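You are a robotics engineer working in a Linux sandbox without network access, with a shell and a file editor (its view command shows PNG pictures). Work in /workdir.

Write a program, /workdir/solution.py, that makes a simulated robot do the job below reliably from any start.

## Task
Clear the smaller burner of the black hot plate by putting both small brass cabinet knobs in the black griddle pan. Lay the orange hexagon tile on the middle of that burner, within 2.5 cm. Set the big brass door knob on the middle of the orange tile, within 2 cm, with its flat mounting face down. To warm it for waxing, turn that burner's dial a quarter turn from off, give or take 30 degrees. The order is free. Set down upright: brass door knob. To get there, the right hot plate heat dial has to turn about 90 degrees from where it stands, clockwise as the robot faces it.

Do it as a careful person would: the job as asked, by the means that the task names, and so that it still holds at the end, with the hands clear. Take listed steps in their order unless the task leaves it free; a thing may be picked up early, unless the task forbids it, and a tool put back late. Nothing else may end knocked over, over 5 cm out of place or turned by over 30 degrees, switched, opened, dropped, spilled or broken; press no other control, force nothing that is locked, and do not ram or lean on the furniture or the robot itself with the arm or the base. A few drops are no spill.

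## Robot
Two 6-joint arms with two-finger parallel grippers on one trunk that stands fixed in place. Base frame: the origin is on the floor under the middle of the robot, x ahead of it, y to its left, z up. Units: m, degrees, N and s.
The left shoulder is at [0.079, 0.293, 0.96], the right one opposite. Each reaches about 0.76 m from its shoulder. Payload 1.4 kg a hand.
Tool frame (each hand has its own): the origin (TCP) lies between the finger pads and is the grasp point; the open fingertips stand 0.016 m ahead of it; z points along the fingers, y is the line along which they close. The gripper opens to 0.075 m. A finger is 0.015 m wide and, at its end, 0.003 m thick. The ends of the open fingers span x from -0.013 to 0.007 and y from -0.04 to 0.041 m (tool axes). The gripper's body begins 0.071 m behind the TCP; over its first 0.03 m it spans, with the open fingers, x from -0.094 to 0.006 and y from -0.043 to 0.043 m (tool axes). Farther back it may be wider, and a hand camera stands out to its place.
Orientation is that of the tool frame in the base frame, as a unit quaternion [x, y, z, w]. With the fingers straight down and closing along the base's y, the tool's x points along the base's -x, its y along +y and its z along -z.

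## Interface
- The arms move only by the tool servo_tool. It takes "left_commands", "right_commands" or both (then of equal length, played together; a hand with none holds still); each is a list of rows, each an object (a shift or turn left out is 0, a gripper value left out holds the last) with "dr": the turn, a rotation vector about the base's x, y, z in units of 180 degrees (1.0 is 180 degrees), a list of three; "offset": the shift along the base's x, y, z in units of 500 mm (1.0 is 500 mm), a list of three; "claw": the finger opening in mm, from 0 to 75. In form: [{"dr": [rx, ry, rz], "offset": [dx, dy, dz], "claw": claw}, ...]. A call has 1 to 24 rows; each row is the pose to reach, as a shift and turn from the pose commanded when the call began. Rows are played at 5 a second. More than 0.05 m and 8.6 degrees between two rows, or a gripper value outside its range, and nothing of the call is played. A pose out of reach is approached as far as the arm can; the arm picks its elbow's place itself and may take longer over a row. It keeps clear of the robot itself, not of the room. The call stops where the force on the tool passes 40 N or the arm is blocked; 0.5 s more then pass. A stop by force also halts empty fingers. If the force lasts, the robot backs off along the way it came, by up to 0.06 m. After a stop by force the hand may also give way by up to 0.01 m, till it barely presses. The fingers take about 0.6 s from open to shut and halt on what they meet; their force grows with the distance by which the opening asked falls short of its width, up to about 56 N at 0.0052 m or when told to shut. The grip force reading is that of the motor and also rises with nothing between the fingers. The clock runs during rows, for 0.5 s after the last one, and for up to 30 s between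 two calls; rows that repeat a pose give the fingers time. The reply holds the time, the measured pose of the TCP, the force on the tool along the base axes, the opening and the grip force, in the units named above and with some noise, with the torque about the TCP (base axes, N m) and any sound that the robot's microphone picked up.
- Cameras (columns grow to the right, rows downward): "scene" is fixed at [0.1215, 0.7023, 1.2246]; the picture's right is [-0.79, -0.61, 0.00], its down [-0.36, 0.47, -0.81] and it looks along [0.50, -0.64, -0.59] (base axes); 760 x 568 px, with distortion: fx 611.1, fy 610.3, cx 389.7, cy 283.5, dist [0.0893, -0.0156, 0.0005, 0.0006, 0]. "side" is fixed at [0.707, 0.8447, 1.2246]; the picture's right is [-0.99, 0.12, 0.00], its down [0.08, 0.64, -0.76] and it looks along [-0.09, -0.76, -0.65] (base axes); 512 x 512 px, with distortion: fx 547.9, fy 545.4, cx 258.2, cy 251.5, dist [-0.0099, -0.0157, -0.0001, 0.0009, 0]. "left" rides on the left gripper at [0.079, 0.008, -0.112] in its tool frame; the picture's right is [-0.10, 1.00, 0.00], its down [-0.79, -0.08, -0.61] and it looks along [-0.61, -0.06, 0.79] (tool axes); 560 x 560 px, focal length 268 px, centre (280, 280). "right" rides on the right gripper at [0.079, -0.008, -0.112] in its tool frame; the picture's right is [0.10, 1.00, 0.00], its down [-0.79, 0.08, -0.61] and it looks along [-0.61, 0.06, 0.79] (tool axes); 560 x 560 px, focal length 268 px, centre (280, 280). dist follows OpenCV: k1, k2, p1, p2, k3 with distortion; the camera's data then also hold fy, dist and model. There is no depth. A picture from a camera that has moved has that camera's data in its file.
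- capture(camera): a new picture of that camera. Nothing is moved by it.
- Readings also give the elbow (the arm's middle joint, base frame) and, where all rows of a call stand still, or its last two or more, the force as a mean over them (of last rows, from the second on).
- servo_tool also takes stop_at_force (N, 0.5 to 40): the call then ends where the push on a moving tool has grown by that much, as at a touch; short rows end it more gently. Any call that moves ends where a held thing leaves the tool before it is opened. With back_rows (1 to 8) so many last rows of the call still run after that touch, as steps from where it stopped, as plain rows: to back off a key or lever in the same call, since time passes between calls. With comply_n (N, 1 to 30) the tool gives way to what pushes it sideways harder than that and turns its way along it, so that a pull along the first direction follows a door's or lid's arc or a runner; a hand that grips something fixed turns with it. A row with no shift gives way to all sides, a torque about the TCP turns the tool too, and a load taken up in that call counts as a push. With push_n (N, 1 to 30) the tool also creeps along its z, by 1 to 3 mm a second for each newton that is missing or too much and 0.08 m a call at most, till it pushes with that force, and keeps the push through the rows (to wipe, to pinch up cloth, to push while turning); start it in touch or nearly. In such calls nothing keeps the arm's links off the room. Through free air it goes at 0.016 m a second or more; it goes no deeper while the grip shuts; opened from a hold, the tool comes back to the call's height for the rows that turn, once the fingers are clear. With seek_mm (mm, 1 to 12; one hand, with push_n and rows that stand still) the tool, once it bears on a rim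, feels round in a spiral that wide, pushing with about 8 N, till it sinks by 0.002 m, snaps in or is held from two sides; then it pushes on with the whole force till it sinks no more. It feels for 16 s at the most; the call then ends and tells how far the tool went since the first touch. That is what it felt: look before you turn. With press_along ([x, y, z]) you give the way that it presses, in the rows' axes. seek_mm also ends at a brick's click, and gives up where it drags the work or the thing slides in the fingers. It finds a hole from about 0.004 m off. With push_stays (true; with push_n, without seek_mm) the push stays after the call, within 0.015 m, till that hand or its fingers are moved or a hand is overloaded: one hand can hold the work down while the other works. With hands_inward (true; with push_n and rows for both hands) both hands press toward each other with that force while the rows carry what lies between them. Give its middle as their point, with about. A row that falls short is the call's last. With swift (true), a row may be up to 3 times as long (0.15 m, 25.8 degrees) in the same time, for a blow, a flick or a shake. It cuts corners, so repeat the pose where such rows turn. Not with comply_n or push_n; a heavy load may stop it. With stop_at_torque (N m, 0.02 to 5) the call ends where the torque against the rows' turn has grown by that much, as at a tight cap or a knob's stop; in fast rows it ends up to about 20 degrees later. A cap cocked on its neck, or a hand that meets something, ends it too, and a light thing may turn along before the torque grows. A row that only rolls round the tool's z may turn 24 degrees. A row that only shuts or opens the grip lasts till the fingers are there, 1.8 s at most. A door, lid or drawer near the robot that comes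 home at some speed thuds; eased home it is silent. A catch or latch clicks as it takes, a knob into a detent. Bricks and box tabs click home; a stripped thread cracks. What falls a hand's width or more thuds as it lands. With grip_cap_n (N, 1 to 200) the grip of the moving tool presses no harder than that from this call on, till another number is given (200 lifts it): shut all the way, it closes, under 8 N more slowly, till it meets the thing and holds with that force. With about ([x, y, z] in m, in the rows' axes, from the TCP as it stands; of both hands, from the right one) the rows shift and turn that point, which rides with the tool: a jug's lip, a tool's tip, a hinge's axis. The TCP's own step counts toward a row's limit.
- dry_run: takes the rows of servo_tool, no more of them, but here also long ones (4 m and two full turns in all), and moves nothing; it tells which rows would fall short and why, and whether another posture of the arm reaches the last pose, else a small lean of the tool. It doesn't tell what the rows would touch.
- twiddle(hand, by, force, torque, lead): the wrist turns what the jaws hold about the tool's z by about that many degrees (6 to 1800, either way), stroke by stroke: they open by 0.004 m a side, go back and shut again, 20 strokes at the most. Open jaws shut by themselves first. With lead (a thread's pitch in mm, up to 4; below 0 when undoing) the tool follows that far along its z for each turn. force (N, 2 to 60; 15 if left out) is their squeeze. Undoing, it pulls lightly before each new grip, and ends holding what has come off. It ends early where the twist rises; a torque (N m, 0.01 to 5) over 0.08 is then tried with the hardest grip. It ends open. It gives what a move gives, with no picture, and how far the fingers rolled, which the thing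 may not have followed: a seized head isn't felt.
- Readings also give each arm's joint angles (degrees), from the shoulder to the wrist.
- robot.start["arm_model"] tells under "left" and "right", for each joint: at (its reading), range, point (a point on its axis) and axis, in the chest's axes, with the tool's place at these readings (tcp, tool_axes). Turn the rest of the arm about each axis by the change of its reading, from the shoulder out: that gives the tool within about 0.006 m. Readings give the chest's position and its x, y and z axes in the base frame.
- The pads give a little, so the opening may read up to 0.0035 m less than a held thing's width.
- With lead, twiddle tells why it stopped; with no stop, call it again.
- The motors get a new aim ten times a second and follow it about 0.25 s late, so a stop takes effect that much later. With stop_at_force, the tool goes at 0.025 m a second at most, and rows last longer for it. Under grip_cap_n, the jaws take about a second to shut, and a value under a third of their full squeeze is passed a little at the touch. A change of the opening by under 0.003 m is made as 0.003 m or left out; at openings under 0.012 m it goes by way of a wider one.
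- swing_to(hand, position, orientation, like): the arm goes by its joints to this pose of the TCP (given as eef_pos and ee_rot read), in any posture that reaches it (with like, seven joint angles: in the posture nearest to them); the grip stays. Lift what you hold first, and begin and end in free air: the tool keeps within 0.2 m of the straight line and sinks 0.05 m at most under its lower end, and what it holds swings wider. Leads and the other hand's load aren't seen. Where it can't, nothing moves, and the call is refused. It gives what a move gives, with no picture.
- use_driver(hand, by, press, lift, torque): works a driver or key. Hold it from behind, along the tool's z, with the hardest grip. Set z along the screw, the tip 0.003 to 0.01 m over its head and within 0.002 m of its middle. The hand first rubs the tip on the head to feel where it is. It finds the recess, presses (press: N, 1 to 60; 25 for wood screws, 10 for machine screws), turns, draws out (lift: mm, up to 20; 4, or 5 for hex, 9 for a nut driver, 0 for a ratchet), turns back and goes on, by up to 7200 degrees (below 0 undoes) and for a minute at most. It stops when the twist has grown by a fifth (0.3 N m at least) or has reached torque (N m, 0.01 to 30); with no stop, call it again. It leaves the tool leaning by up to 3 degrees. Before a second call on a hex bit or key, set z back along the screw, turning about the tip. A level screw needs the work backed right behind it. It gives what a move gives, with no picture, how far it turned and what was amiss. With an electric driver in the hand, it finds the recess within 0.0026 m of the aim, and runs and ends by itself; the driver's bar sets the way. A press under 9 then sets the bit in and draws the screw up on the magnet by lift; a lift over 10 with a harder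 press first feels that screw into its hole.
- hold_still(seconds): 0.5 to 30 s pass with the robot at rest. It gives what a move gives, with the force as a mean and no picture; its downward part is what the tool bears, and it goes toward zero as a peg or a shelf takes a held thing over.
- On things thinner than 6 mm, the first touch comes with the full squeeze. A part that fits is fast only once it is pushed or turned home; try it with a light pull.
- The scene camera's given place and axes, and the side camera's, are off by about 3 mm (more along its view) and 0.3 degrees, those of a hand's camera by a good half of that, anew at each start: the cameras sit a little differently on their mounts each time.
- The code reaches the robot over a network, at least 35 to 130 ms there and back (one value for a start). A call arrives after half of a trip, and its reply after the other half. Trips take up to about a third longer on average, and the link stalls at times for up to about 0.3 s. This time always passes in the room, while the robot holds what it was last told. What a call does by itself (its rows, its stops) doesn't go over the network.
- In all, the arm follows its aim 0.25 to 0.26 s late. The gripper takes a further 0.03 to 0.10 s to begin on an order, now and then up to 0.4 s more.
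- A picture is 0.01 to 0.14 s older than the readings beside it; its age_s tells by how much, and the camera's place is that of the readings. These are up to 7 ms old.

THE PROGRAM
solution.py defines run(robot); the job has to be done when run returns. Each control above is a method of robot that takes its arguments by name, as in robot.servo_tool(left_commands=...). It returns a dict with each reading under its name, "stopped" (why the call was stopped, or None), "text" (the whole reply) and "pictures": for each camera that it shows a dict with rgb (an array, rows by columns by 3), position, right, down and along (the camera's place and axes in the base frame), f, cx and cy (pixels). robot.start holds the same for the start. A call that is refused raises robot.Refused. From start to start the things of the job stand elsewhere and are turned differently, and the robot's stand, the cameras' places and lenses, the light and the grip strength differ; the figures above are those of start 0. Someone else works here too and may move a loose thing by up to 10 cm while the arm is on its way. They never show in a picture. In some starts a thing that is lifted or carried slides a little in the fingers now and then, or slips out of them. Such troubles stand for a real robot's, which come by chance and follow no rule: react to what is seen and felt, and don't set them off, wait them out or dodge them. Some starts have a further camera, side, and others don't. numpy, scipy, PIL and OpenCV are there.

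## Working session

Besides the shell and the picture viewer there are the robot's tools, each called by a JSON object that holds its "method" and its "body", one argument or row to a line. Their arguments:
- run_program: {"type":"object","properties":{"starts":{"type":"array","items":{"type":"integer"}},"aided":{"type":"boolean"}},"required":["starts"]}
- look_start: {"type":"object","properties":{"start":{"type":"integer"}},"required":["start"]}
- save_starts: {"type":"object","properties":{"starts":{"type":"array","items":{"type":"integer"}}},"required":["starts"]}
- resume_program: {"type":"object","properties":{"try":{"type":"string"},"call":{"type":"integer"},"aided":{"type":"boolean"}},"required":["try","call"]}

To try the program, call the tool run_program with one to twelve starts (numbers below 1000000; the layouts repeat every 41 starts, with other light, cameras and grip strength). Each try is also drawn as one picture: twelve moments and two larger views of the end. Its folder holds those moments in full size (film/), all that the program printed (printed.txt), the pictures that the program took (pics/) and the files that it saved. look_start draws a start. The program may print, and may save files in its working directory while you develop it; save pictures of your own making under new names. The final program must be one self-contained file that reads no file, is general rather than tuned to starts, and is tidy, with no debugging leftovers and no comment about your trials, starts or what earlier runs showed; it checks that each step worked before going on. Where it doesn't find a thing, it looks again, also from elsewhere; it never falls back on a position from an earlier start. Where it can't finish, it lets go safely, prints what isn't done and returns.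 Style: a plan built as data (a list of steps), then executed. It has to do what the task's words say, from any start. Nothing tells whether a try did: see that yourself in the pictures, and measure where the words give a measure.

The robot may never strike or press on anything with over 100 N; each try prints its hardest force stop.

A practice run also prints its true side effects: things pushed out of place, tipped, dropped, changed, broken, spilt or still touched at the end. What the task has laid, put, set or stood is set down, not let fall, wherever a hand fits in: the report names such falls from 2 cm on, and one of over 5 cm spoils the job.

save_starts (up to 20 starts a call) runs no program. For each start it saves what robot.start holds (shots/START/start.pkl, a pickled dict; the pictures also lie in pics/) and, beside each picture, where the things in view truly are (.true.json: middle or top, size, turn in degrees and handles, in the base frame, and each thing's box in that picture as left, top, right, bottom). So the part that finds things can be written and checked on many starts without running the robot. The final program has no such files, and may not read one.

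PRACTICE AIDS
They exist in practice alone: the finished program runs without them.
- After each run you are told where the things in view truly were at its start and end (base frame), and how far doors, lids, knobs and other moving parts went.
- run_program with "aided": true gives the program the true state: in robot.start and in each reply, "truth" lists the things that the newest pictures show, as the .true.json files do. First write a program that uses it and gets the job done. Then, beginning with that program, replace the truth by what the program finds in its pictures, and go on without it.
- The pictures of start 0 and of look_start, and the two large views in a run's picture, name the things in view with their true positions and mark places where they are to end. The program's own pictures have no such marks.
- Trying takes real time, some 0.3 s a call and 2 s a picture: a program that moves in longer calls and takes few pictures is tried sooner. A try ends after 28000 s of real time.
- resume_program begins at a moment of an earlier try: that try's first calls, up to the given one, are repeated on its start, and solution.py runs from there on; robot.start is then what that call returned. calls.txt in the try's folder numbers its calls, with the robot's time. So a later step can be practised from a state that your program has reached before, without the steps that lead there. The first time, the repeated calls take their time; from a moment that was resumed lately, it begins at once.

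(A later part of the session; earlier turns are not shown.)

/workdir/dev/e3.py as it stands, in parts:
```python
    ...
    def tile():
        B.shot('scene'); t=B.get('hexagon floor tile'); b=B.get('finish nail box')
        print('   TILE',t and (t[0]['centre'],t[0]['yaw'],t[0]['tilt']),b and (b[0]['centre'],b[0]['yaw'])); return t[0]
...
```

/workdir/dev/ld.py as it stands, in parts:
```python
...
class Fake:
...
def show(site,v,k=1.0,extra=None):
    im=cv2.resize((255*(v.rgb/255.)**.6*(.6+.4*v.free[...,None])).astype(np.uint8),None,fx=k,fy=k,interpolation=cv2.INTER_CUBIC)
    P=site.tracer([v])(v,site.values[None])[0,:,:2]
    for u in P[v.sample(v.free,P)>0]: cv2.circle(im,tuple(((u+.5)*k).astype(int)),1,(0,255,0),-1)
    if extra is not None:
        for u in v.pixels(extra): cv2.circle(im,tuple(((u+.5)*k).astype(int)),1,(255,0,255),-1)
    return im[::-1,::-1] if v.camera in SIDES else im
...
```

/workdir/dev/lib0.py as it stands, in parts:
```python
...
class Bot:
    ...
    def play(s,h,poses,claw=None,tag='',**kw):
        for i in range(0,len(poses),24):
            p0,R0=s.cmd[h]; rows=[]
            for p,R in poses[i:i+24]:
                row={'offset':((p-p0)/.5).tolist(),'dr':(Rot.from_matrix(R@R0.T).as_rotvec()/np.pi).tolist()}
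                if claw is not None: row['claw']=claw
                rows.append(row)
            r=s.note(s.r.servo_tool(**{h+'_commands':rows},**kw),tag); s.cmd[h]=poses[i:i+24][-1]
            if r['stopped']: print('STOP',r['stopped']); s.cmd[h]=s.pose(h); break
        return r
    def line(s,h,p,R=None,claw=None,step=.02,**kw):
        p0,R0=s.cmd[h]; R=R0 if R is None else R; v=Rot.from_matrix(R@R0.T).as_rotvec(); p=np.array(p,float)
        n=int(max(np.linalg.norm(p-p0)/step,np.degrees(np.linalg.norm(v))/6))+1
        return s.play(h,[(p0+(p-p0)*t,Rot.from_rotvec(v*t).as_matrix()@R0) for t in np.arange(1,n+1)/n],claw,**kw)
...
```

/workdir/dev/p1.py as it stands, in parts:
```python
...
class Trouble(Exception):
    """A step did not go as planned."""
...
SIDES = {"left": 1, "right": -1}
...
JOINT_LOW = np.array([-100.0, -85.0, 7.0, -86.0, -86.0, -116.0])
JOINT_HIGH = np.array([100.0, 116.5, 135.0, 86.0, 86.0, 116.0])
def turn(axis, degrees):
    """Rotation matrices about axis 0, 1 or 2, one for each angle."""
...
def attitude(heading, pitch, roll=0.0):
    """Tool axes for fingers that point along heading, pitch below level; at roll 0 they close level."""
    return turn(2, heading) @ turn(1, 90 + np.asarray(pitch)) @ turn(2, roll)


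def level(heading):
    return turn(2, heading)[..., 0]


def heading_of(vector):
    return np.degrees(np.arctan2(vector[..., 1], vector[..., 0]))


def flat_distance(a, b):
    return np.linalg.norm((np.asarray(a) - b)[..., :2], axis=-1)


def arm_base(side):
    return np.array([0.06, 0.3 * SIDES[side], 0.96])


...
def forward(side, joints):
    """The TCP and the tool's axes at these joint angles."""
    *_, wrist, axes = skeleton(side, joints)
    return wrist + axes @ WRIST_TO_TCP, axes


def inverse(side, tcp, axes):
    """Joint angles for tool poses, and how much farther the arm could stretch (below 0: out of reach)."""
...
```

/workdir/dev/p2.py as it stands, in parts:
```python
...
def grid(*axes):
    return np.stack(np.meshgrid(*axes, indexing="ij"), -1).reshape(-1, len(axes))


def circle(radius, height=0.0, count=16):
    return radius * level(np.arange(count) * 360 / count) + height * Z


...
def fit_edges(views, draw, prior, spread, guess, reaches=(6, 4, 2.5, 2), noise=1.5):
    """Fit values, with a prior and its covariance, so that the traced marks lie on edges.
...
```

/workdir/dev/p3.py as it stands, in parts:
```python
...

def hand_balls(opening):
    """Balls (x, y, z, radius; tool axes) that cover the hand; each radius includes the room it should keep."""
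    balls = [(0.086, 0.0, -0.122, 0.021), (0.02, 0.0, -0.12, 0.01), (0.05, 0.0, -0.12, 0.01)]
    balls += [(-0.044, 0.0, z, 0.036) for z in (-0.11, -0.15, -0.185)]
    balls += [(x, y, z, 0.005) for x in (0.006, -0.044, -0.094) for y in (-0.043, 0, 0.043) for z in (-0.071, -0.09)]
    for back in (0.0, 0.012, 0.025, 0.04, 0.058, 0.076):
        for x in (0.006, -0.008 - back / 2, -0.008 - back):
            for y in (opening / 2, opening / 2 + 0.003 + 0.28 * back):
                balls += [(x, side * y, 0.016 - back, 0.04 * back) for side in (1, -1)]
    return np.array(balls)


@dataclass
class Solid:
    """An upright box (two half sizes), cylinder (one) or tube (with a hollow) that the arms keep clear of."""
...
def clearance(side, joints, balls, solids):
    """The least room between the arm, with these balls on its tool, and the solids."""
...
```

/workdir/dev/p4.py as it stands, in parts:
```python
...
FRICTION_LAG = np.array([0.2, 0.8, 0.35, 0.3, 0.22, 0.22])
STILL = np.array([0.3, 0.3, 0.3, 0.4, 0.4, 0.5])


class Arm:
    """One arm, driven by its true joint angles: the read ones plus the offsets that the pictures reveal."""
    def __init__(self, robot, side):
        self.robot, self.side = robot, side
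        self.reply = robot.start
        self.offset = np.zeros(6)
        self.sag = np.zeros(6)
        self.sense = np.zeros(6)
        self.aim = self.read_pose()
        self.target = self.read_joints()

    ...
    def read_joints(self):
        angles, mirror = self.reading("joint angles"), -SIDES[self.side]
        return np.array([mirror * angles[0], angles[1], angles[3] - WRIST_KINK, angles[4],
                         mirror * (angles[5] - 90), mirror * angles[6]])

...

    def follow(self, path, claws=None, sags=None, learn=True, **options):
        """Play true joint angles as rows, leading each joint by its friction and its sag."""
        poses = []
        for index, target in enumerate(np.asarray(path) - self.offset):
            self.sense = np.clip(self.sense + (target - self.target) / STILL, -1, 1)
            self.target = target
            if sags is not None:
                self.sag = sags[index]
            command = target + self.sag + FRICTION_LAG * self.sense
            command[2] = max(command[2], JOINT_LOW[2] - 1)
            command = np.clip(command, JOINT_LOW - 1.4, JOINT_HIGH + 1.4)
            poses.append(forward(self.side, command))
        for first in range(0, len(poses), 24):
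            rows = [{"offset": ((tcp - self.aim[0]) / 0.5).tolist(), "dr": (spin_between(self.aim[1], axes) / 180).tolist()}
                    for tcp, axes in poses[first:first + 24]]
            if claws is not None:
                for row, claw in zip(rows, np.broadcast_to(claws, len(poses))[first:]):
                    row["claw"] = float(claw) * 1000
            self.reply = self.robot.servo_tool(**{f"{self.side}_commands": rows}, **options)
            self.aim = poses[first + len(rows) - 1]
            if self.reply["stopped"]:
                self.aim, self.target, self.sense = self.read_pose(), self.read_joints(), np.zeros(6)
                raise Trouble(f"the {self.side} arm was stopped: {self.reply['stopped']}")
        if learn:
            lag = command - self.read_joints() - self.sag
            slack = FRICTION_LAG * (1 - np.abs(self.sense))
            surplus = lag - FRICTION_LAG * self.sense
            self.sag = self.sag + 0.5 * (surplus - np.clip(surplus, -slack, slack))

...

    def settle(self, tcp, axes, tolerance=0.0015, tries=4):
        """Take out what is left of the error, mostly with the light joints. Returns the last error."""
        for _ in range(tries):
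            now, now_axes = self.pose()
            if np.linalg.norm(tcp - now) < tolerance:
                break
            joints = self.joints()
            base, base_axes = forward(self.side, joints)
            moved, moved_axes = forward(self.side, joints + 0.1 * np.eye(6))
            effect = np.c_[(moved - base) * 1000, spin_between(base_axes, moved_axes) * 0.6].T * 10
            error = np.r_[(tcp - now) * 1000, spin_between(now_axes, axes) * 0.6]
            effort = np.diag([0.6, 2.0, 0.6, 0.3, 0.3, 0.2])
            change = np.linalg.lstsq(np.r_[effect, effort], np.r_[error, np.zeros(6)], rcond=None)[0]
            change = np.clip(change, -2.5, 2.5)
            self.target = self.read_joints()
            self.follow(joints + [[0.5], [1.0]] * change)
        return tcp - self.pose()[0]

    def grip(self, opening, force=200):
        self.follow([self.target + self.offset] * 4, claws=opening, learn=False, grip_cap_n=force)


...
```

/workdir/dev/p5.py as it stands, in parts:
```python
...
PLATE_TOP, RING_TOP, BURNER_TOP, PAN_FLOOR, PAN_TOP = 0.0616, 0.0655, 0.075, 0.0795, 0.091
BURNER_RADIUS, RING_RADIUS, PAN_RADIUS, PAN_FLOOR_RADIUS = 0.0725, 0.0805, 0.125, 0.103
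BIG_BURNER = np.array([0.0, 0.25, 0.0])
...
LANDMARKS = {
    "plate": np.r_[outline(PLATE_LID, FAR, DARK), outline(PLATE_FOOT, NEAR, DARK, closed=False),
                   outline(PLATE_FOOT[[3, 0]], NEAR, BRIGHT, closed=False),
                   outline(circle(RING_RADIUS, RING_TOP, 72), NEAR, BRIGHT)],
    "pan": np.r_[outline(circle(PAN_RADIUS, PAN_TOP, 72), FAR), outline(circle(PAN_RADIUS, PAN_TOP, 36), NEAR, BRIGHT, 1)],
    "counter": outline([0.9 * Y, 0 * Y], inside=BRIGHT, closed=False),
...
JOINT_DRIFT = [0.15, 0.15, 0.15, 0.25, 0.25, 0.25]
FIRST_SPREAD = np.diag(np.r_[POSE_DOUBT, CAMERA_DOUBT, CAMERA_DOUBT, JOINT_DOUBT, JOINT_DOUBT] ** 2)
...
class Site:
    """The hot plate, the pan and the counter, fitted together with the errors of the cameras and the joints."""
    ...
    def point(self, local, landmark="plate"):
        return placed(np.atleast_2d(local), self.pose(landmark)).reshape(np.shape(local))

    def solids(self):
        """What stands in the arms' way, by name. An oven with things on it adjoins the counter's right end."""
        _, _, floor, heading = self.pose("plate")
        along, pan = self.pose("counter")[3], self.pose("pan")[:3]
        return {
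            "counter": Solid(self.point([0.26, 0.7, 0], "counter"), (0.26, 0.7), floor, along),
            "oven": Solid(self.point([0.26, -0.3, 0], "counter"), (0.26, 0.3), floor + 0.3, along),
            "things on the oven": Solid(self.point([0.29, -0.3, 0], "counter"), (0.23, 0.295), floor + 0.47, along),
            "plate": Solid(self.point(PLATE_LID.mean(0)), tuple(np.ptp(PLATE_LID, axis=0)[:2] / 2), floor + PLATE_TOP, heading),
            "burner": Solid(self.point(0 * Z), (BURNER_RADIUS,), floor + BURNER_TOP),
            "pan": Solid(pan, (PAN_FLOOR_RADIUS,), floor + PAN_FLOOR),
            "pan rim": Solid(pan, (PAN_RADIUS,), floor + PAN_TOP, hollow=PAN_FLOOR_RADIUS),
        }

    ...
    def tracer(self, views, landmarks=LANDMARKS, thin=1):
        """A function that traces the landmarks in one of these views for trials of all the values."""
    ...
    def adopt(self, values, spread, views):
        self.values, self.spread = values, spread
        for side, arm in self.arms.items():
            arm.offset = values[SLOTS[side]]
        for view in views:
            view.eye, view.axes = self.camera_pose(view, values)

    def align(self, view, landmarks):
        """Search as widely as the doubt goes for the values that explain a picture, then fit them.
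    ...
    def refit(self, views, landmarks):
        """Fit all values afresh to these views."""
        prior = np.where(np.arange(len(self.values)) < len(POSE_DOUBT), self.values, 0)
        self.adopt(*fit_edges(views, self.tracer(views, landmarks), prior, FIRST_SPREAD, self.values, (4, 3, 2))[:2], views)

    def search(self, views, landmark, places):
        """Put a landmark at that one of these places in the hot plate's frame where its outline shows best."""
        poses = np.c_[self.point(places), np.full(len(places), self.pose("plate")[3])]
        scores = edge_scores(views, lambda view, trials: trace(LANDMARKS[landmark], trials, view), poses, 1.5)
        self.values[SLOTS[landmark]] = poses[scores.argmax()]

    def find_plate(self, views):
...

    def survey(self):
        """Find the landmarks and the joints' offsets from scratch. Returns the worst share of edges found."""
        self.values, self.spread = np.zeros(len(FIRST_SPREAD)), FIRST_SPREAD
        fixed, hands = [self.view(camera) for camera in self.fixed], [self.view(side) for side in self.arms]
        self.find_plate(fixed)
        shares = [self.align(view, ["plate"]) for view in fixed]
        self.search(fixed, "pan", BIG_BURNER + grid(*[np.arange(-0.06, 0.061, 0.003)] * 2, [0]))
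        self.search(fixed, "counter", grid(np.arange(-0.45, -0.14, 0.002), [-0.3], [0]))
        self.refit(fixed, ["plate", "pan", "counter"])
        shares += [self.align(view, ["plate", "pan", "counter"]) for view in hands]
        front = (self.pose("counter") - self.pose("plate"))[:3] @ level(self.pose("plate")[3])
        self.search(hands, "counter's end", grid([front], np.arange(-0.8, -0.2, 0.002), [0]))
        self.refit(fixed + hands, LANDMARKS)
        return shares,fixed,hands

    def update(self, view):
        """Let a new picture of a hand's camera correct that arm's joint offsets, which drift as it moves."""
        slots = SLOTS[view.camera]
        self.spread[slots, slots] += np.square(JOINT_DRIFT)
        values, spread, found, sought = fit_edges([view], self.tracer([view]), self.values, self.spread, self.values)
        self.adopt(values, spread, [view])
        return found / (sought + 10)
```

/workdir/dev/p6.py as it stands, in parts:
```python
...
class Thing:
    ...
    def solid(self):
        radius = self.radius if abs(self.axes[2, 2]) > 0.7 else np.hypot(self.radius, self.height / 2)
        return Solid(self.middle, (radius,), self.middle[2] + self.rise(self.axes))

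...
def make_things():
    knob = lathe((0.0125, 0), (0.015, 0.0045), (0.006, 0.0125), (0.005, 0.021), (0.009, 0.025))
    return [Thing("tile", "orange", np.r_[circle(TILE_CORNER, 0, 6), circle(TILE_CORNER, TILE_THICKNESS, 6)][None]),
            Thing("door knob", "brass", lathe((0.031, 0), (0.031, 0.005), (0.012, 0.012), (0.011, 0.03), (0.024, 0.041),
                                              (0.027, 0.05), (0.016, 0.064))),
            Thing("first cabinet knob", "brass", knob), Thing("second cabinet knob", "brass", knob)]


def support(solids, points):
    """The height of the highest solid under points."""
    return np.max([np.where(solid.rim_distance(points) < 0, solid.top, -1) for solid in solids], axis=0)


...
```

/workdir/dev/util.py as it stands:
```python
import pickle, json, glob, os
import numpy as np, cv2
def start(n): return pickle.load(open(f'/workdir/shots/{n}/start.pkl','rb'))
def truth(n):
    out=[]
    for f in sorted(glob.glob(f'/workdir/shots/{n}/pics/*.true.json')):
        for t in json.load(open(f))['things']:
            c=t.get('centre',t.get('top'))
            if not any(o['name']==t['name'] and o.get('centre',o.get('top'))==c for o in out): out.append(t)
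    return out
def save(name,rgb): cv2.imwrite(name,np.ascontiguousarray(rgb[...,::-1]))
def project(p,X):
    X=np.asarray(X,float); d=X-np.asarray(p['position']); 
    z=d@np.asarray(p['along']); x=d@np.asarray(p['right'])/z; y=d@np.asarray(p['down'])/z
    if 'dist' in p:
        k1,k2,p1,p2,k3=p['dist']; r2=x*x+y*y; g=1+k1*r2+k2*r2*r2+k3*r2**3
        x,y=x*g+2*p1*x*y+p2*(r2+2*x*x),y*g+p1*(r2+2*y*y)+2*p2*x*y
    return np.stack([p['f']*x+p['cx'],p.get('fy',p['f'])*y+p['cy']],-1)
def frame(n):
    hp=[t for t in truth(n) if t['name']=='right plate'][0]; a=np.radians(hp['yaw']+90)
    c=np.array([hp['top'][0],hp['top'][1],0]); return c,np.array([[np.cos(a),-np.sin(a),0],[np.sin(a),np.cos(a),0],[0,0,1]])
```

```bash
cd /workdir/dev; python - <<'E'
s=open('p3.py').read()
i=s.index('def hand_balls'); j=s.index('@dataclass')
s=s[:i]+'''def hand_balls(opening):
    """Balls (x, y, z, radius; tool axes) that cover the hand; each radius includes the room it should keep."""
    body = [(0.086, 0.0, -0.122, 0.021), (0.02, 0.0, -0.12, 0.01), (0.05, 0.0, -0.12, 0.01)]
    body += [(-0.044, 0.0, z, 0.036) for z in (-0.11, -0.15, -0.185)]
    body += [(x, y, z, 0.005) for x in (0.006, -0.044, -0.094) for y in (-0.043, 0, 0.043) for z in (-0.071, -0.09)]
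    finger = np.array([(x, y, 0.016 - back, 0.04 * back) for back in (0.0, 0.012, 0.025, 0.04, 0.058, 0.076)
                       for x in (0.006, -0.008 - back / 2, -0.008 - back) for y in (0, 0.003 + 0.28 * back)])
    finger[:, 1] += opening / 2
    return np.r_[body, finger, finger * [1, -1, 1, 1]]


'''+s[j:]
open('p3.py','w').write(s)

s=open('p4.py').read()
s=s.replace('''STILL = np.array([0.3, 0.3, 0.3, 0.4, 0.4, 0.5])
''','''STILL = np.array([0.3, 0.3, 0.3, 0.4, 0.4, 0.5])
SOFTNESS = np.array([0.8, 0.8, 0.6, 4.0, 4.0, 4.0])
''')
s=s.replace("        self.sense = np.zeros(6)\n        self.aim","        self.sense = np.zeros(6)\n        self.load = 0.0\n        self.aim")
s=s.replace("def follow(self, path, claws=None, sags=None, learn=True, **options):","def follow(self, path, claw=None, load=None, learn=True, **options):")
s=s.replace('''leading each joint by its friction and its sag."""
        poses = []
        for index, target in enumerate(np.asarray(path) - self.offset):''','''leading each joint by its friction, its sag and the load (N) taken on."""
        poses = []
        loads = np.linspace(self.load, self.load if load is None else load, len(path) + 1)[1:]
        for target, self.load in zip(np.asarray(path) - self.offset, loads):''')
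s=s.replace('''            if sags is not None:
                self.sag = sags[index]
            command = target + self.sag + FRICTION_LAG * self.sense
''','''            levers = (forward(self.side, target + np.degrees(0.001) * np.eye(6))[0] - forward(self.side, target)[0])[:, 2] / 0.001
            droop = self.sag + self.load * levers * SOFTNESS
            command = target + droop + FRICTION_LAG * self.sense
''')
s=s.replace('''            if claws is not None:
                for row, claw in zip(rows, np.broadcast_to(claws, len(poses))[first:]):
                    row["claw"] = float(claw) * 1000
            self.reply = self.robot.servo_tool(**{f"{self.side}_commands": rows}, **options)
''','''            if claw is not None:
                rows[0]["claw"] = float(claw) * 1000
            try:
                self.reply = self.robot.servo_tool(**{f"{self.side}_commands": rows}, **options)
            except self.robot.Refused as refusal:
                self.target = self.read_joints()
                raise Trouble(f"a move of the {self.side} arm was refused: {refusal}") from refusal
''')
s=s.replace("lag = command - self.read_joints() - self.sag","lag = command - self.read_joints() - droop")
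s=s.replace('''            if np.linalg.norm(tcp - now) < tolerance:
                break
''','''            if np.linalg.norm(tcp - now) < tolerance:
                break
            if np.linalg.norm(tcp - now) > limit:
                raise Trouble(f"the {self.side} hand did not get to its place")
''').replace("tolerance=0.0015, tries=4","tolerance=0.0015, limit=0.03, tries=4").replace("claws=opening","claw=opening")
open('p4.py','w').write(s)

s=open('p5.py').read()
s=s.replace('''    def solids(self):''','''    def local(self, points):
        """Points in the hot plate's own frame."""
        pose = self.pose("plate")
        return (points - pose[:3]) @ turn(2, pose[3])

    def solids(self):''')
s=s.replace('''            "burner": Solid(''','''            "ring": Solid(self.point(0 * Z), (RING_RADIUS,), floor + RING_TOP),
            "burner": Solid(''')
i=s.index("    def survey(self)"); j=s.index("    def update(")
s=s[:i]+'''    def survey(self, fixed, hands):
        """Find the landmarks and the joints' offsets from scratch. Returns whether the pictures bear them out."""
        self.adopt(np.zeros(len(FIRST_SPREAD)), FIRST_SPREAD, fixed + hands)
        self.find_plate(fixed)
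        shares = [self.align(view, ["plate"]) for view in fixed]
        self.search(fixed, "pan", BIG_BURNER + grid(*[np.arange(-0.06, 0.061, 0.003)] * 2, [0]))
        self.search(fixed, "counter", grid(np.arange(-0.45, -0.14, 0.002), [-0.3], [0]))
        self.refit(fixed, ["plate", "pan", "counter"])
        shares += [self.align(view, ["plate", "pan", "counter"]) for view in hands]
        self.search(fixed + hands, "counter's end", grid([self.local(self.pose("counter")[:3])[0]], np.arange(-0.8, -0.2, 0.002), [0]))
        self.refit(fixed + hands, LANDMARKS)
        self.shares = shares
        return np.mean(shares) > 0.4

'''+s[j:]
s=s.replace('''        self.spread[slots, slots] += np.square(JOINT_DRIFT)
        values, spread, found, sought = fit_edges([view], self.tracer([view]), self.values, self.spread, self.values)''','''        spread = self.spread.copy()
        spread[slots, slots] += np.square(JOINT_DRIFT)
        values, spread, found, sought = fit_edges([view], self.tracer([view]), self.values, spread, self.values)''')
open('p5.py','w').write(s)
E
cat > p7.py <<'E'


# ---------------------------------------------------------------- choosing poses

BLOCKED = 25.0
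FINGERTIP = 0.016
PARKED = np.array([0.0, -8.0, 108.0, 66.0, 0.0, 0.0])
DIAL_AXIS = np.array([0.977, 0.0, -0.21])
DIAL_FOOT = np.array([-0.138, 0.0, 0.0375])
DIAL_WIDTH = 0.034


@dataclass
class Move:
    """Tool poses that one arm is to pass in their order, and how hard that is for it."""
    arm: Arm
    tcps: np.ndarray
    axes: np.ndarray
    opening: float
    cost: float
    index: int = 0

    def pose(self, index):
        return self.tcps[index], self.axes[index]


@dataclass
class Grasp:
    """How a round thing is taken. Each hold: a point of the tool (x, z), its height over the thing's middle, a cost."""
    opening: float
    weight: float
    holds: tuple


KNOB_GRASP = Grasp(0.05, 0.4, ((-0.003, 0.006, 0.0045, 0), (-0.005, 0.011, 0.0065, 1.5), (-0.007, 0.014, 0.0085, 5)))
DOOR_KNOB_GRASP = Grasp(0.075, 2.4, ((-0.005, 0.003, 0.014, 0), (-0.005, 0.009, 0.018, 1.5), (-0.007, 0.012, 0.023, 5)))


def pinch(room):
    """A cost that sets in where the room (1 is ample) gets short, and rises steeply where there is none."""
    return np.maximum(1 - room, 0) ** 2 + 50 * np.maximum(-room, 0)


def strain(arm, tcps, axes, opening, solids):
    """How hard each row of poses is for an arm: little reach to spare, joints near their ends, little clearance."""
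    joints, stretch = inverse(arm.side, tcps, np.broadcast_to(axes, tcps.shape + (3,)))
    low, high = joints - arm.offset - JOINT_LOW, JOINT_HIGH - joints + arm.offset
    low[..., 2] = np.inf
    cost = pinch((stretch.min(-1) - 0.001) / 0.008) + pinch(np.minimum(low, high).min((-1, -2)) / 5)
    near = cost < BLOCKED
    cost[near] += pinch(clearance(arm.side, joints[near], hand_balls(opening), solids).min(-1) / 0.003)
    return cost


def easiest(arms, tcps, axes, opening, solids, costs, what):
    """The easiest among rows of poses, for any of the arms."""
    moves = []
    for arm in arms:
        totals = costs + strain(arm, tcps, axes, opening, solids)
        best = totals.argmin()
        moves.append(Move(arm, tcps[best], np.broadcast_to(axes[best], tcps[best].shape + (3,)), opening, totals[best], best))
    move = min(moves, key=lambda move: move.cost)
    if move.cost > BLOCKED:
        raise Trouble(f"no arm can {what}")
    return move


def bearing(arm, points):
    return heading_of(points - arm_base(arm.side))


def plan_lookout(arm, point, solids, aside=0.0):
    """A pose from which the hand's camera looks down on a point, past the fingers."""
    turned, pitch, distance = grid(np.arange(-60, 61, 15), np.arange(60, 101, 10), np.arange(0.24, 0.61, 0.04)).T
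    axes = attitude(bearing(arm, point) + turned, pitch)
    tcps = point - np.einsum("nij,nj->ni", axes, [0.079, 0, -0.112] + distance[:, None] * [-0.74, 0, 0.67])
    costs = ((turned - aside) / 30) ** 2 + ((pitch - 95) / 25) ** 2 + ((distance - 0.32) / 0.1) ** 2
    grown = [Solid(solid.centre, np.add(solid.half, 0.04), solid.top + 0.06, solid.heading) for solid in solids]
    return easiest([arm], tcps[:, None], axes[:, None], 0.075, grown, costs, "look there")


def plan_park(arm, point, solids):
    """A drawn-in pose, as far to the arm's own side as there is room, with the camera facing a point."""
    outward = np.arange(-30, 21, 5)
    tcps, _ = forward(arm.side, PARKED + SIDES[arm.side] * outward[:, None] * np.eye(6)[0])
    axes = attitude(np.clip(heading_of(point - tcps), -50, 50), 90)
    grown = [Solid(solid.centre, np.add(solid.half, 0.02), solid.top + 0.02, solid.heading) for solid in solids]
    return easiest([arm], tcps[:, None], axes[:, None], 0.075, grown, (20 - outward) / 20, "get out of the way")


def plan_carry(arms, grasp, start, goals, stops, solids):
    """Moves to take a round thing whose middle is at start and to put it at one of the goals.

    Where no arm reaches both, it goes to one of the stops from which an arm can take it on.
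    Each move's poses: where the hand looks, where it lines up, where it holds the thing.
    """
    places = np.r_[[start], goals, stops]
    pitch, hold = grid(np.arange(28, 81, 4), range(len(grasp.holds))).T
    holds = np.array(grasp.holds)[hold.astype(int)]
    turned = np.arange(-60, 61, 15)
    options = []
    for arm in arms:
        axes = attitude(bearing(arm, places)[:, None, None] + turned, pitch[:, None])
        grip = places[:, None, None] + holds[:, None, 2:3] * Z - holds[:, None, :1] * axes[..., 0] - holds[:, None, 1:2] * axes[..., 2]
        lined_up = grip - 0.035 * axes[..., 2] + 0.005 * Z
        tcps = np.stack([lined_up + 0.06 * Z, lined_up, grip], -2)
        costs = strain(arm, tcps, axes[..., None, :, :], grasp.opening, solids) + (turned / 70) ** 2
        costs += (holds[:, 3] + ((pitch - 55) / 30) ** 2)[:, None] / 2
        options.append((tcps, axes, costs))
    ease = np.array([costs.min(-1) for *_, costs in options])
    hops = (ease[:, :, None] + ease[:, None]).min((0, 3))
    onward = hops[1:, 1:1 + len(goals)].min(1) + 6
    onward[:len(goals)] = np.arange(len(goals)) * 0.02
    end = 1 + np.argmin(hops[0, 1:] + onward)
    if hops[0, end] > 2 * BLOCKED or onward[end - 1] > 2 * BLOCKED:
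        raise Trouble("no arm can carry it there")
    side, style = np.unravel_index((ease[:, 0] + ease[:, end]).argmin(), ease[:, 0].shape)
    tcps, axes, costs = options[side]
    moves = []
    for place in (0, end):
        best = place, style, costs[place, style].argmin()
        moves.append(Move(arms[side], tcps[best], np.array([axes[best]] * 3), grasp.opening, costs[best]))
    return *moves, places[end]


def tile_sides(axes):
    """The outward normals of the tile's sides as fingers meet them: they point where its corners show."""
    return circle(1, count=6) @ axes.T


def tile_corners(axes):
    return circle(TILE_CORNER, count=6) @ (axes @ turn(2, 30)).T


def tile_entry(tile, points, way):
    """How far points have to go along a level way till they meet the tile's outline (infinite if they miss it)."""
    sides = tile_sides(tile.axes)
    gaps, closing = (points - tile.middle) @ sides.T - TILE_FLAT, -(way @ sides.T)
    closing = np.where(np.abs(closing) < 1e-6, 1e-6, closing)
    entry = np.where(closing > 0, gaps / closing, -np.inf).max(-1)
    return np.where(entry < np.where(closing < 0, gaps / closing, np.inf).min(-1), entry, np.inf)


def plan_push(arms, tile, through, way, distance, headings, opening, depth, solids):
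    """A move that slides the tile by a distance, with the fingertips that deep under its top, on a line through a point.

    Its poses: where the hand looks, just above the start, the start, the end, backed off, lifted.
    """
    heading, pitch = grid(headings, np.arange(35, 86, 5)).T
    axes = attitude(heading, pitch)
    edge = [(x, FINGERTIP) for x in np.linspace(-0.013, 0.007, 8)] + [(0.007, z) for z in np.linspace(-0.008, 0.014, 12)]
    tips = np.array([(x, side * (opening / 2 + y), z) for x, z in edge for y in (0, 0.003) for side in (1, -1)])
    tips = tips @ np.swapaxes(axes, 1, 2)
    top = tile.middle[2] + TILE_THICKNESS / 2
    low = tips[..., 2] < tips[..., 2].min(1, keepdims=True) + depth
    tcps = through - 0.1 * way - (tips * low[..., None]).sum(1) / low.sum(1)[:, None]
    tcps[:, 2] = top - depth - tips[..., 2].min(1)
    travel = np.where(low, tile_entry(tile, tcps[:, None] + tips, way), np.inf).min(1)
    if not np.isfinite(travel).all():
        raise Trouble("the fingers would miss the tile")
    ahead = np.array([-0.011, -0.011, -0.011, distance + 0.002, distance - 0.016, distance - 0.016])
    above = np.array([0.075, 0.022, 0, 0, 0, 0.04])
    tcps = (tcps + travel[:, None] * way)[:, None] + ahead[:, None] * way + above[:, None] * Z
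    return easiest(arms, tcps, axes[:, None], opening, solids, ((pitch - 70) / 25) ** 2, "push the tile")


def upper_side(axes):
    """The way from the lower finger to the upper one, for a hand that is rolled on its side."""
    return axes[..., 1] * np.sign(axes[..., 2:, 1])


def plan_scoop(arms, tile, inward, overhang, solids):
    """A move that slips one finger under the overhanging tile and tilts it up on its far edge, ready to be pinched.

    Its poses: where the hand looks, before the tile, under it, at the pinch.
    """
    turned, pitch, roll = grid(np.arange(-45, 46, 7.5), np.arange(18, 60, 3), [-90, 90]).T
    heading, slope = heading_of(inward) + turned, np.tan(np.radians(pitch))
    axes, way = attitude(heading, pitch, roll), level(heading)
    corners = tile_corners(tile.axes)
    beyond = np.maximum(-corners @ inward - (-corners @ inward).max() + 0.008, 0)
    aim = tile.middle + beyond @ corners / beyond.sum() + 0.012 * inward - TILE_THICKNESS / 2 * Z
    near = aim + tile_entry(tile, aim, way)[:, None] * way
    edge = (tile.middle + corners) @ inward
    room = (edge.min() + overhang - near @ inward - 0.009 * np.abs(np.sin(np.radians(turned)))) / (way @ inward)
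    reach = (room - 0.003 - 0.002 * slope) / (1 + 0.7 * slope ** 2)
    length = ((tile.middle + corners - near[:, None]) * way[:, None]).sum(-1).max(1)
    along, up, opening = axes[..., 2], upper_side(axes), 0.06
    middle_line = 0.003 * axes[..., 0] - FINGERTIP * along
    under = near + reach[:, None] * way - (reach * slope + 0.004)[:, None] * Z + middle_line + opening / 2 * up
    depth = reach * np.hypot(1, slope)
    pinched = near + length[:, None] * way + (depth + 0.003 - length)[:, None] * along + middle_line + TILE_THICKNESS / 2 * up
    before = under - (reach + 0.012)[:, None] * way
    costs = ((pitch - 18) / 14) ** 2 + (np.maximum(0.022 - depth, 0) / 0.005) ** 2 + (turned / 50) ** 2
    return easiest(arms, np.stack([before + 0.06 * Z, before, under, pinched], 1), axes[:, None], opening, solids, costs,
                   "get under the tile")


def plan_lay(arm, middle, axes_in_hand, goal, solids):
    """A move that lays the pinched tile (its pose in tool axes) with its lower face's middle at the goal, or near it.

    Its poses: above the place, with the far edge down, with the lower finger down, drawn out, lifted.
    """
    roll = 90 * np.sign(arm.pose()[1][2, 1])
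    short, turned, pitch = grid(np.arange(0, 0.051, 0.005), np.arange(-45, 46, 7.5), np.arange(22, 52, 3)).T
    heading = bearing(arm, goal) + turned
    axes, way = attitude(heading, pitch, roll), level(heading)
    along, up, opening = axes[..., 2], upper_side(axes), 0.036
    far = tile_corners(axes_in_hand)[:, 2].max()
    pivot = goal - short[:, None] * level(bearing(arm, goal)) + far * way
    touching = pivot - far * along + TILE_THICKNESS / 2 * up - axes @ middle
    lever = far + middle[2] - FINGERTIP
    lowered = touching + lever * (along - way) + (opening - TILE_THICKNESS) / 2 * up
    lowered[:, 2] += 0.002 + 0.003 * up[:, 2]
    out = lowered - (2 * far - lever + 0.01) * way
    costs = ((pitch - 32) / 10) ** 2 + (turned / 60) ** 2 + short / 0.006
    tcps = np.stack([touching + 0.025 * Z, touching, lowered, out, out + 0.06 * Z], 1)
    return easiest([arm], tcps, axes[:, None], opening, solids, costs, "lay the tile on the burner")


def plan_turn(arms, foot, heading, angle, solids):
    """A move that turns the dial clockwise by the angle or a part of it, with the fingers slanted to its axis.

    Its poses: where the hand looks, lined up, twelve along the stroke, drawn back. Also returns the stroke.
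    """
    first, slant, part = grid(np.arange(-100, 41, 10), np.arange(0, 43, 7), [1, 0.5]).T
    axis = turn(2, heading) @ DIAL_AXIS
    rolls = first[:, None] + part[:, None] * angle * np.r_[0, 0, np.linspace(0, 1, 12), 1]
    facing = attitude(heading, -np.degrees(np.arcsin(axis[2])))
    axes = facing @ turn(2, rolls) @ turn(1, slant)[:, None]
    hold = np.array([-0.004, 0, 0.011])
    depth = (FINGERTIP - hold[2]) * np.cos(np.radians(slant)) + (0.013 + hold[0]) * np.sin(np.radians(slant))
    back = depth[:, None] + np.r_[0.045, 0.03, np.zeros(12), 0.035]
    tcps = foot - back[..., None] * axis - axes @ hold + np.r_[0.06, np.zeros(14)][:, None] * Z
    move = easiest(arms, tcps, axes, 0.05, solids, (slant / 25) ** 2 + 8 * (1 - part), "turn the dial")
    return move, angle * part[move.index]
E
cat > t11.py <<'E'
from ld import *
np.set_printoptions(precision=3,suppress=True,linewidth=220)
def desc(m,k=-1):
    R=m.axes[k]; return '%s c%.1f h%d p%d'%(m.arm.side[0].upper(),m.cost,round(heading_of(R[:,2])),round(-np.degrees(np.arcsin(R[2,2]))))
def tr(f):
    try: return f()
    except Trouble as e: return 'XXXX'
for n in eval(sys.argv[1]):
    r=Fake(n); arms={s:Arm(r,s) for s in SIDES}; A=list(arms.values()); S=Site(r,arms); c,R=frame(n); h=heading_of(R[:,0]); t0=time.time()
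    S.values[:9]=[*c[:2],.44,h,*(c+R@[-.02,.24,0])[:2],*(c+R@[-.2396,-.415,0])[:2],h]
    so=S.solids(); so['box']=Solid(S.point([-.14,-.235,0]),BOX_HALF,.49,h); tile,door,k1,k2=make_things(); T=truth(n)
    for t in (tile,door,k1,k2): t.axes=np.eye(3)
    tile.middle=S.point([-.14,-.235,.0535]); tile.axes=turn(2,h+30); door.middle=np.array([t['centre'] for t in T if 'door' in t['name']][0])
    k1.middle=S.point([-.05,.015,.0875]); k2.middle=S.point([.01,.035,.0875]); out=[]
    SO=lambda *th:list(so.values())+[t.solid() for t in th]
    def spots(th,others):
        P=S.point(grid(np.arange(-.225,.06,.02),np.arange(-.165,.14,.02),[0])); sl=SO(*others); top=support(sl,P)
        ok=(support(sl,P[:,None]+circle(th.radius+.003))==top[:,None]).all(1)&np.isin(top,[so[k].top for k in('counter','plate','burner')])
        P[:,2]=top+th.height/2; P=P[ok]; return P[::len(P)//20+1]
    def carry(th,g,goals,others):
        o=''
        for _ in range(3):
            try: a,b,p=plan_carry(A,g,th.middle,goals,spots(th,others),SO(*others))
            except Trouble: return o+'XXXX'
            th.middle=p; o+=desc(a)+'>c%.1f'%b.cost
            if np.linalg.norm(goals-p,axis=1).min()<1e-6: return o
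            o+=' via'+str(S.local(p))+' '
    G=S.pose('pan')[:3]+(PAN_FLOOR+.0125)*Z+np.r_[circle(.03,0,6),circle(.065,0,12)]
    out+=[carry(k1,KNOB_GRASP,G,[tile,door,k2])]; out+=[carry(k2,KNOB_GRASP,G[flat_distance(G,k1.middle)>.045],[tile,door,k1])]
    f=level(h)
    out+=['hook',tr(lambda:desc(plan_push(A,tile,tile.middle,-f,.03,[h],.07,.014,SO(door))))]
    tile.middle=tile.middle-.03*f
    def sc():
        m=plan_scoop(A,tile,f,.03,SO(door)); a=m.arm; a.pose=lambda:m.pose(-1)
        o=desc(m)+' r%d'%np.sign(m.axes[0][2,1])
        try: l=plan_lay(a,np.array([0,0,.036]),turn(0,90),S.point(BURNER_TOP*Z),SO(door))
        except Trouble: return o+' lay XXXX'
        return o+' lay '+desc(l)+' s%d'%(l.index//130*5)
    out+=['scoop',tr(sc)]
    tile.middle=S.point([0,0,.0785])
    out+=['door',carry(door,DOOR_KNOB_GRASP,tile.middle[None]+.0355*Z,[tile,k1,k2])]
    def dl():
        m,s=plan_turn(A,S.point(DIAL_FOOT),h,90,SO(door,tile)); return desc(m,2)+' %d'%s
    out+=['dial',tr(dl)]
    print(n,c[:2],'|'.join(out),tr(lambda:[round(plan_park(a,c,SO()).cost,1).item() for a in A]),'%.0fs'%(time.time()-t0),flush=True)
E
export OMP_NUM_THREADS=1; (python t11.py "range(0,41,2)" > o2.txt & python t11.py "range(1,41,2)" > o1.txt; wait); cat o2.txt o1.txt | sort -n
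```

```text
0 [0.64  0.015] L c0.0 h-27 p52>c0.0|L c0.3 h-23 p32>c0.3|hook|R c0.0 h0 p70|scoop|R c0.2 h-22 p21 r-1 lay R c0.1 h36 p31 s0|door|R c0.3 h20 p32>c0.4|dial|L c1.9 h-27 p25 90 [0.0, 0.0] 10s
1 [0.513 0.251] L c0.0 h-10 p60>c0.1|L c0.0 h-2 p56>c0.0|hook|XXXX|scoop|R c0.3 h52 p24 r-1 lay R c7.5 h66 p34 s40|door|L c31.9 h-19 p36>c2.7|dial|L c2.6 h11 p27 90 [0.0, 0.0] 11s
2 [ 0.59  -0.035] L c0.0 h-34 p56>c0.0|L c0.1 h-29 p44>c0.1|hook|R c0.0 h0 p70|scoop|R c0.4 h-30 p21 r-1 lay R c0.1 h27 p31 s0|door|R c0.0 h1 p56>c0.0|dial|R c0.8 h-18 p25 90 [0.0, 0.0] 14s
3 [0.64  0.115] L c0.0 h-18 p52>c0.0|L c0.0 h-14 p48>c0.0|hook|R c0.0 h0 p70|scoop|R c0.1 h-7 p21 r-1 lay R c7.5 h51 p34 s40|door|R c0.0 h13 p56>c0.0 via[-0.205 -0.085  0.032] L c0.0 h-36 p52>c0.0|dial|L c1.4 h-21 p32 90 [0.0, 0.0] 13s
4 [ 0.59  -0.035] L c0.0 h-34 p56>c0.0|L c0.1 h-29 p44>c0.1|hook|R c0.0 h0 p70|scoop|R c0.4 h-30 p21 r-1 lay R c0.1 h27 p31 s0|door|R c0.0 h10 p56>c0.0|dial|R c0.8 h-18 p25 90 [0.0, 0.0] 13s
5 [0.64  0.015] L c0.0 h-27 p52>c0.0|L c0.3 h-23 p32>c0.3|hook|R c0.0 h0 p70|scoop|R c0.2 h-22 p21 r-1 lay R c0.1 h36 p31 s0|door|R c0.5 h43 p32>c0.4|dial|L c1.9 h-27 p25 90 [0.0, 0.0] 10s
6 [ 0.64  -0.085] L c0.8 h-35 p32>c0.3|R c1.2 h8 p28>c1.5|hook|R c0.0 h0 p70|scoop|R c0.4 h30 p21 r1 lay R c0.1 h20 p31 s0|door|R c0.0 h2 p48>c0.0|dial|R c0.8 h-18 p25 90 [0.0, 0.0] 9s
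7 [0.64  0.015] L c0.0 h-27 p52>c0.0|L c0.3 h-23 p32>c0.3|hook|R c0.0 h0 p70|scoop|R c0.2 h-22 p21 r-1 lay R c0.1 h36 p31 s0|door|R c0.3 h23 p32>c0.4|dial|L c1.9 h-27 p25 90 [0.0, 0.0] 10s
8 [ 0.59  -0.135] R c0.1 h21 p44>c0.1|R c0.0 h20 p52>c0.0|hook|R c0.0 h0 p70|scoop|R c0.3 h22 p21 r1 lay R c0.1 h17 p31 s0|door|R c0.0 h-7 p56>c0.0|dial|R c1.7 h-28 p20 90 [0.0, 0.0] 12s
9 [0.54  0.115] L c0.0 h-22 p56>c0.0|L c0.0 h-17 p56>c0.0|hook|R c0.0 h0 p70|scoop|R c0.0 h-7 p18 r-1 lay R c0.1 h41 p31 s0|door|R c0.1 h16 p44>c0.1|dial|L c2.9 h-16 p44 90 [0.0, 0.0] 15s
10 [0.59  0.015] L c0.0 h-29 p56>c0.0|L c0.0 h-25 p52>c0.0|hook|R c0.0 h0 p70|scoop|R c0.2 h-22 p21 r-1 lay R c0.1 h31 p31 s0|door|R c0.0 h2 p48>c0.0|dial|R c1.2 h-10 p23 90 [0.0, 0.0] 13s
11 [0.64  0.015] L c0.0 h-27 p52>c0.0|L c0.3 h-23 p32>c0.3|hook|R c0.0 h0 p70|scoop|R c0.2 h-22 p21 r-1 lay R c0.1 h36 p31 s0|door|R c0.3 h19 p32>c0.4|dial|L c1.9 h-27 p25 90 [0.0, 0.0] 9s
12 [0.59  0.165] L c0.0 h-14 p56>c0.0|L c0.0 h-10 p56>c0.0|hook|R c0.0 h0 p70|scoop|R c0.0 h-7 p18 r-1 lay R c6.2 h56 p34 s35|door|L c3.1 h-36 p36>c2.7|dial|L c2.0 h-22 p41 90 [0.0, 0.0] 12s
13 [0.59  0.065] L c0.0 h-25 p56>c0.0|L c0.0 h-20 p56>c0.0|hook|R c0.0 h0 p70|scoop|R c0.1 h-15 p21 r-1 lay R c0.1 h35 p31 s0|door|R c0.1 h10 p40>c0.1|dial|L c1.5 h-12 p30 90 [0.0, 0.0] 14s
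14 [0.59  0.065] L c0.0 h-25 p56>c0.0|L c0.0 h-20 p56>c0.0|hook|R c0.0 h0 p70|scoop|R c0.1 h-15 p21 r-1 lay R c0.1 h35 p31 s0|door|R c0.1 h7 p40>c0.1|dial|L c1.5 h-12 p30 90 [0.0, 0.0] 14s
15 [0.59  0.015] L c0.0 h-29 p56>c0.0|L c0.0 h-25 p52>c0.0|hook|R c0.0 h0 p70|scoop|R c0.2 h-22 p21 r-1 lay R c0.1 h31 p31 s0|door|R c0.0 h9 p48>c0.0|dial|R c1.2 h-10 p23 90 [0.0, 0.0] 13s
16 [ 0.59  -0.035] L c0.0 h-34 p56>c0.0|L c0.1 h-29 p44>c0.1|hook|R c0.0 h0 p70|scoop|R c0.4 h-30 p21 r-1 lay R c0.1 h27 p31 s0|door|R c0.0 h2 p56>c0.0|dial|R c0.8 h-18 p25 90 [0.0, 0.0] 13s
17 [0.64  0.015] L c0.0 h-27 p52>c0.0|L c0.3 h-23 p32>c0.3|hook|R c0.0 h0 p70|scoop|R c0.2 h-22 p21 r-1 lay R c0.1 h36 p31 s0|door|R c0.3 h19 p32>c0.4|dial|L c1.9 h-27 p25 90 [0.0, 0.0] 10s
18 [ 0.64  -0.035] L c0.1 h-31 p44>c0.1|L c4.7 h-27 p32>c2.8|hook|R c0.0 h0 p70|scoop|R c0.4 h-30 p21 r-1 lay R c0.1 h25 p31 s0|door|R c0.1 h17 p44>c0.1|dial|R c0.9 h-15 p28 90 [0.0, 0.0] 10s
19 [0.64  0.015] L c0.0 h-27 p52>c0.0|L c0.3 h-23 p32>c0.3|hook|R c0.0 h0 p70|scoop|R c0.2 h-22 p21 r-1 lay R c0.1 h36 p31 s0|door|R c0.5 h-19 p32>c0.4|dial|L c1.9 h-27 p25 90 [0.0, 0.0] 10s
20 [0.69  0.065] L c0.1 h-21 p44>c0.1|XXXX|hook|R c0.2 h0 p60|scoop|R c0.2 h-15 p21 r-1 lay XXXX|door|XXXX|dial|L c3.7 h-27 p25 90 [0.0, 0.0] 6s
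21 [ 0.64  -0.035] L c0.1 h-31 p44>c0.1|L c4.7 h-27 p32>c2.8|hook|R c0.0 h0 p70|scoop|R c0.4 h-30 p21 r-1 lay R c0.1 h25 p31 s0|door|R c0.1 h18 p44>c0.1|dial|R c0.9 h-15 p28 90 [0.0, 0.0] 10s
22 [ 0.59  -0.035] L c0.0 h-34 p56>c0.0|L c0.1 h-29 p44>c0.1|hook|R c0.0 h0 p70|scoop|R c0.4 h-30 p21 r-1 lay R c0.1 h27 p31 s0|door|R c0.0 h-1 p56>c0.0|dial|R c0.8 h-18 p25 90 [0.0, 0.0] 13s
23 [ 0.64  -0.085] L c0.8 h-35 p32>c0.3|R c1.2 h8 p28>c1.5|hook|R c0.0 h0 p70|scoop|R c0.4 h30 p21 r1 lay R c0.1 h20 p31 s0|door|R c0.0 h-3 p48>c0.0|dial|R c0.8 h-18 p25 90 [0.0, 0.0] 9s
24 [0.59  0.165] L c0.0 h-14 p56>c0.0|L c0.0 h-10 p56>c0.0|hook|R c0.0 h0 p70|scoop|R c0.0 h-7 p18 r-1 lay R c6.2 h56 p34 s35|door|R c0.0 h22 p56>c0.0 via[-0.205 -0.085  0.032] L c0.0 h-34 p56>c0.0|dial|L c2.0 h-22 p41 90 [0.0, 0.0] 15s
25 [0.64  0.115] L c0.0 h-18 p52>c0.0|L c0.0 h-14 p48>c0.0|hook|R c0.0 h0 p70|scoop|R c0.1 h-7 p21 r-1 lay R c7.5 h51 p34 s40|door|R c0.0 h15 p48>c0.0 via[-0.205 -0.085  0.032] L c0.0 h-36 p52>c0.0|dial|L c1.4 h-21 p32 90 [0.0, 0.0] 12s
26 [0.59  0.065] L c0.0 h-25 p56>c0.0|L c0.0 h-20 p56>c0.0|hook|R c0.0 h0 p70|scoop|R c0.1 h-15 p21 r-1 lay R c0.1 h35 p31 s0|door|R c0.1 h9 p40>c0.1|dial|L c1.5 h-12 p30 90 [0.0, 0.0] 13s
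27 [0.64  0.015] L c0.0 h-27 p52>c0.0|L c0.3 h-23 p32>c0.3|hook|R c0.0 h0 p70|scoop|R c0.2 h-22 p21 r-1 lay R c0.1 h36 p31 s0|door|R c0.3 h24 p32>c0.4|dial|L c1.9 h-27 p25 90 [0.0, 0.0] 10s
28 [ 0.463 -0.442] R c0.0 h-14 p56>c0.0|R c0.0 h-16 p56>c0.0|hook|R c0.0 h-45 p70|scoop|R c1.3 h-90 p24 r-1 lay R c0.2 h-34 p34 s0|door|R c0.0 h-62 p56>c0.0|dial|R c4.3 h-59 p17 45 [0.0, 0.0] 9s
29 [ 0.59  -0.035] L c0.0 h-34 p56>c0.0|L c0.1 h-29 p44>c0.1|hook|R c0.0 h0 p70|scoop|R c0.4 h-30 p21 r-1 lay R c0.1 h27 p31 s0|door|R c0.0 h7 p56>c0.0|dial|R c0.8 h-18 p25 90 [0.0, 0.0] 12s
30 [ 0.59  -0.035] L c0.0 h-34 p56>c0.0|L c0.1 h-29 p44>c0.1|hook|R c0.0 h0 p70|scoop|R c0.4 h-30 p21 r-1 lay R c0.1 h27 p31 s0|door|R c0.0 h7 p56>c0.0|dial|R c0.8 h-18 p25 90 [0.0, 0.0] 13s
31 [ 0.64  -0.085] L c0.8 h-35 p32>c0.3|R c1.2 h8 p28>c1.5|hook|R c0.0 h0 p70|scoop|R c0.4 h30 p21 r1 lay R c0.1 h20 p31 s0|door|R c0.0 h-3 p48>c0.0|dial|R c0.8 h-18 p25 90 [0.0, 0.0] 9s
32 [0.64  0.015] L c0.0 h-27 p52>c0.0|L c0.3 h-23 p32>c0.3|hook|R c0.0 h0 p70|scoop|R c0.2 h-22 p21 r-1 lay R c0.1 h36 p31 s0|door|R c0.3 h21 p32>c0.4|dial|L c1.9 h-27 p25 90 [0.0, 0.0] 10s
33 [ 0.59  -0.035] L c0.0 h-34 p56>c0.0|L c0.1 h-29 p44>c0.1|hook|R c0.0 h0 p70|scoop|R c0.4 h-30 p21 r-1 lay R c0.1 h27 p31 s0|door|R c0.0 h0 p56>c0.0|dial|R c0.8 h-18 p25 90 [0.0, 0.0] 13s
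34 [ 0.54  -0.085] L c0.0 h-41 p56>c0.0|L c0.0 h-36 p52>c0.0|hook|R c0.0 h0 p70|scoop|R c0.6 h30 p21 r1 lay R c0.1 h24 p31 s0|door|R c0.0 h-6 p56>c0.0|dial|R c1.4 h-21 p18 90 [0.0, 0.0] 14s
35 [ 0.64  -0.035] L c0.1 h-31 p44>c0.1|L c4.7 h-27 p32>c2.8|hook|R c0.0 h0 p70|scoop|R c0.4 h-30 p21 r-1 lay R c0.1 h25 p31 s0|door|R c0.1 h-9 p44>c0.1|dial|R c0.9 h-15 p28 90 [0.0, 0.0] 9s
36 [ 0.534 -0.442] R c0.0 h-12 p52>c0.0|R c0.0 h-14 p52>c0.0|hook|R c0.0 h-45 p70|scoop|R c0.6 h-82 p21 r-1 lay R c0.1 h-24 p31 s0|door|R c0.0 h-41 p56>c0.0|dial|R c0.9 h-66 p18 90 [0.0, 0.0] 7s
37 [ 0.59  -0.035] L c0.0 h-34 p56>c0.0|L c0.1 h-29 p44>c0.1|hook|R c0.0 h0 p70|scoop|R c0.4 h-30 p21 r-1 lay R c0.1 h27 p31 s0|door|R c0.0 h5 p56>c0.0|dial|R c0.8 h-18 p25 90 [0.0, 0.0] 12s
38 [0.59  0.065] L c0.0 h-25 p56>c0.0|L c0.0 h-20 p56>c0.0|hook|R c0.0 h0 p70|scoop|R c0.1 h-15 p21 r-1 lay R c0.1 h35 p31 s0|door|R c0.3 h-12 p40>c0.1|dial|L c1.5 h-12 p30 90 [0.0, 0.0] 13s
39 [0.59  0.165] L c0.0 h-14 p56>c0.0|L c0.0 h-10 p56>c0.0|hook|R c0.0 h0 p70|scoop|R c0.0 h-7 p18 r-1 lay R c6.2 h56 p34 s35|door|R c0.0 h24 p56>c0.0 via[-0.205 -0.085  0.032] L c0.0 h-34 p56>c0.0|dial|L c2.0 h-22 p41 90 [0.0, 0.0] 15s
40 [ 0.59  -0.035] L c0.0 h-34 p56>c0.0|L c0.1 h-29 p44>c0.1|hook|R c0.0 h0 p70|scoop|R c0.4 h-30 p21 r-1 lay R c0.1 h27 p31 s0|door|R c0.0 h-2 p56>c0.0|dial|R c0.8 h-18 p25 90 [0.0, 0.0] 12s
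```

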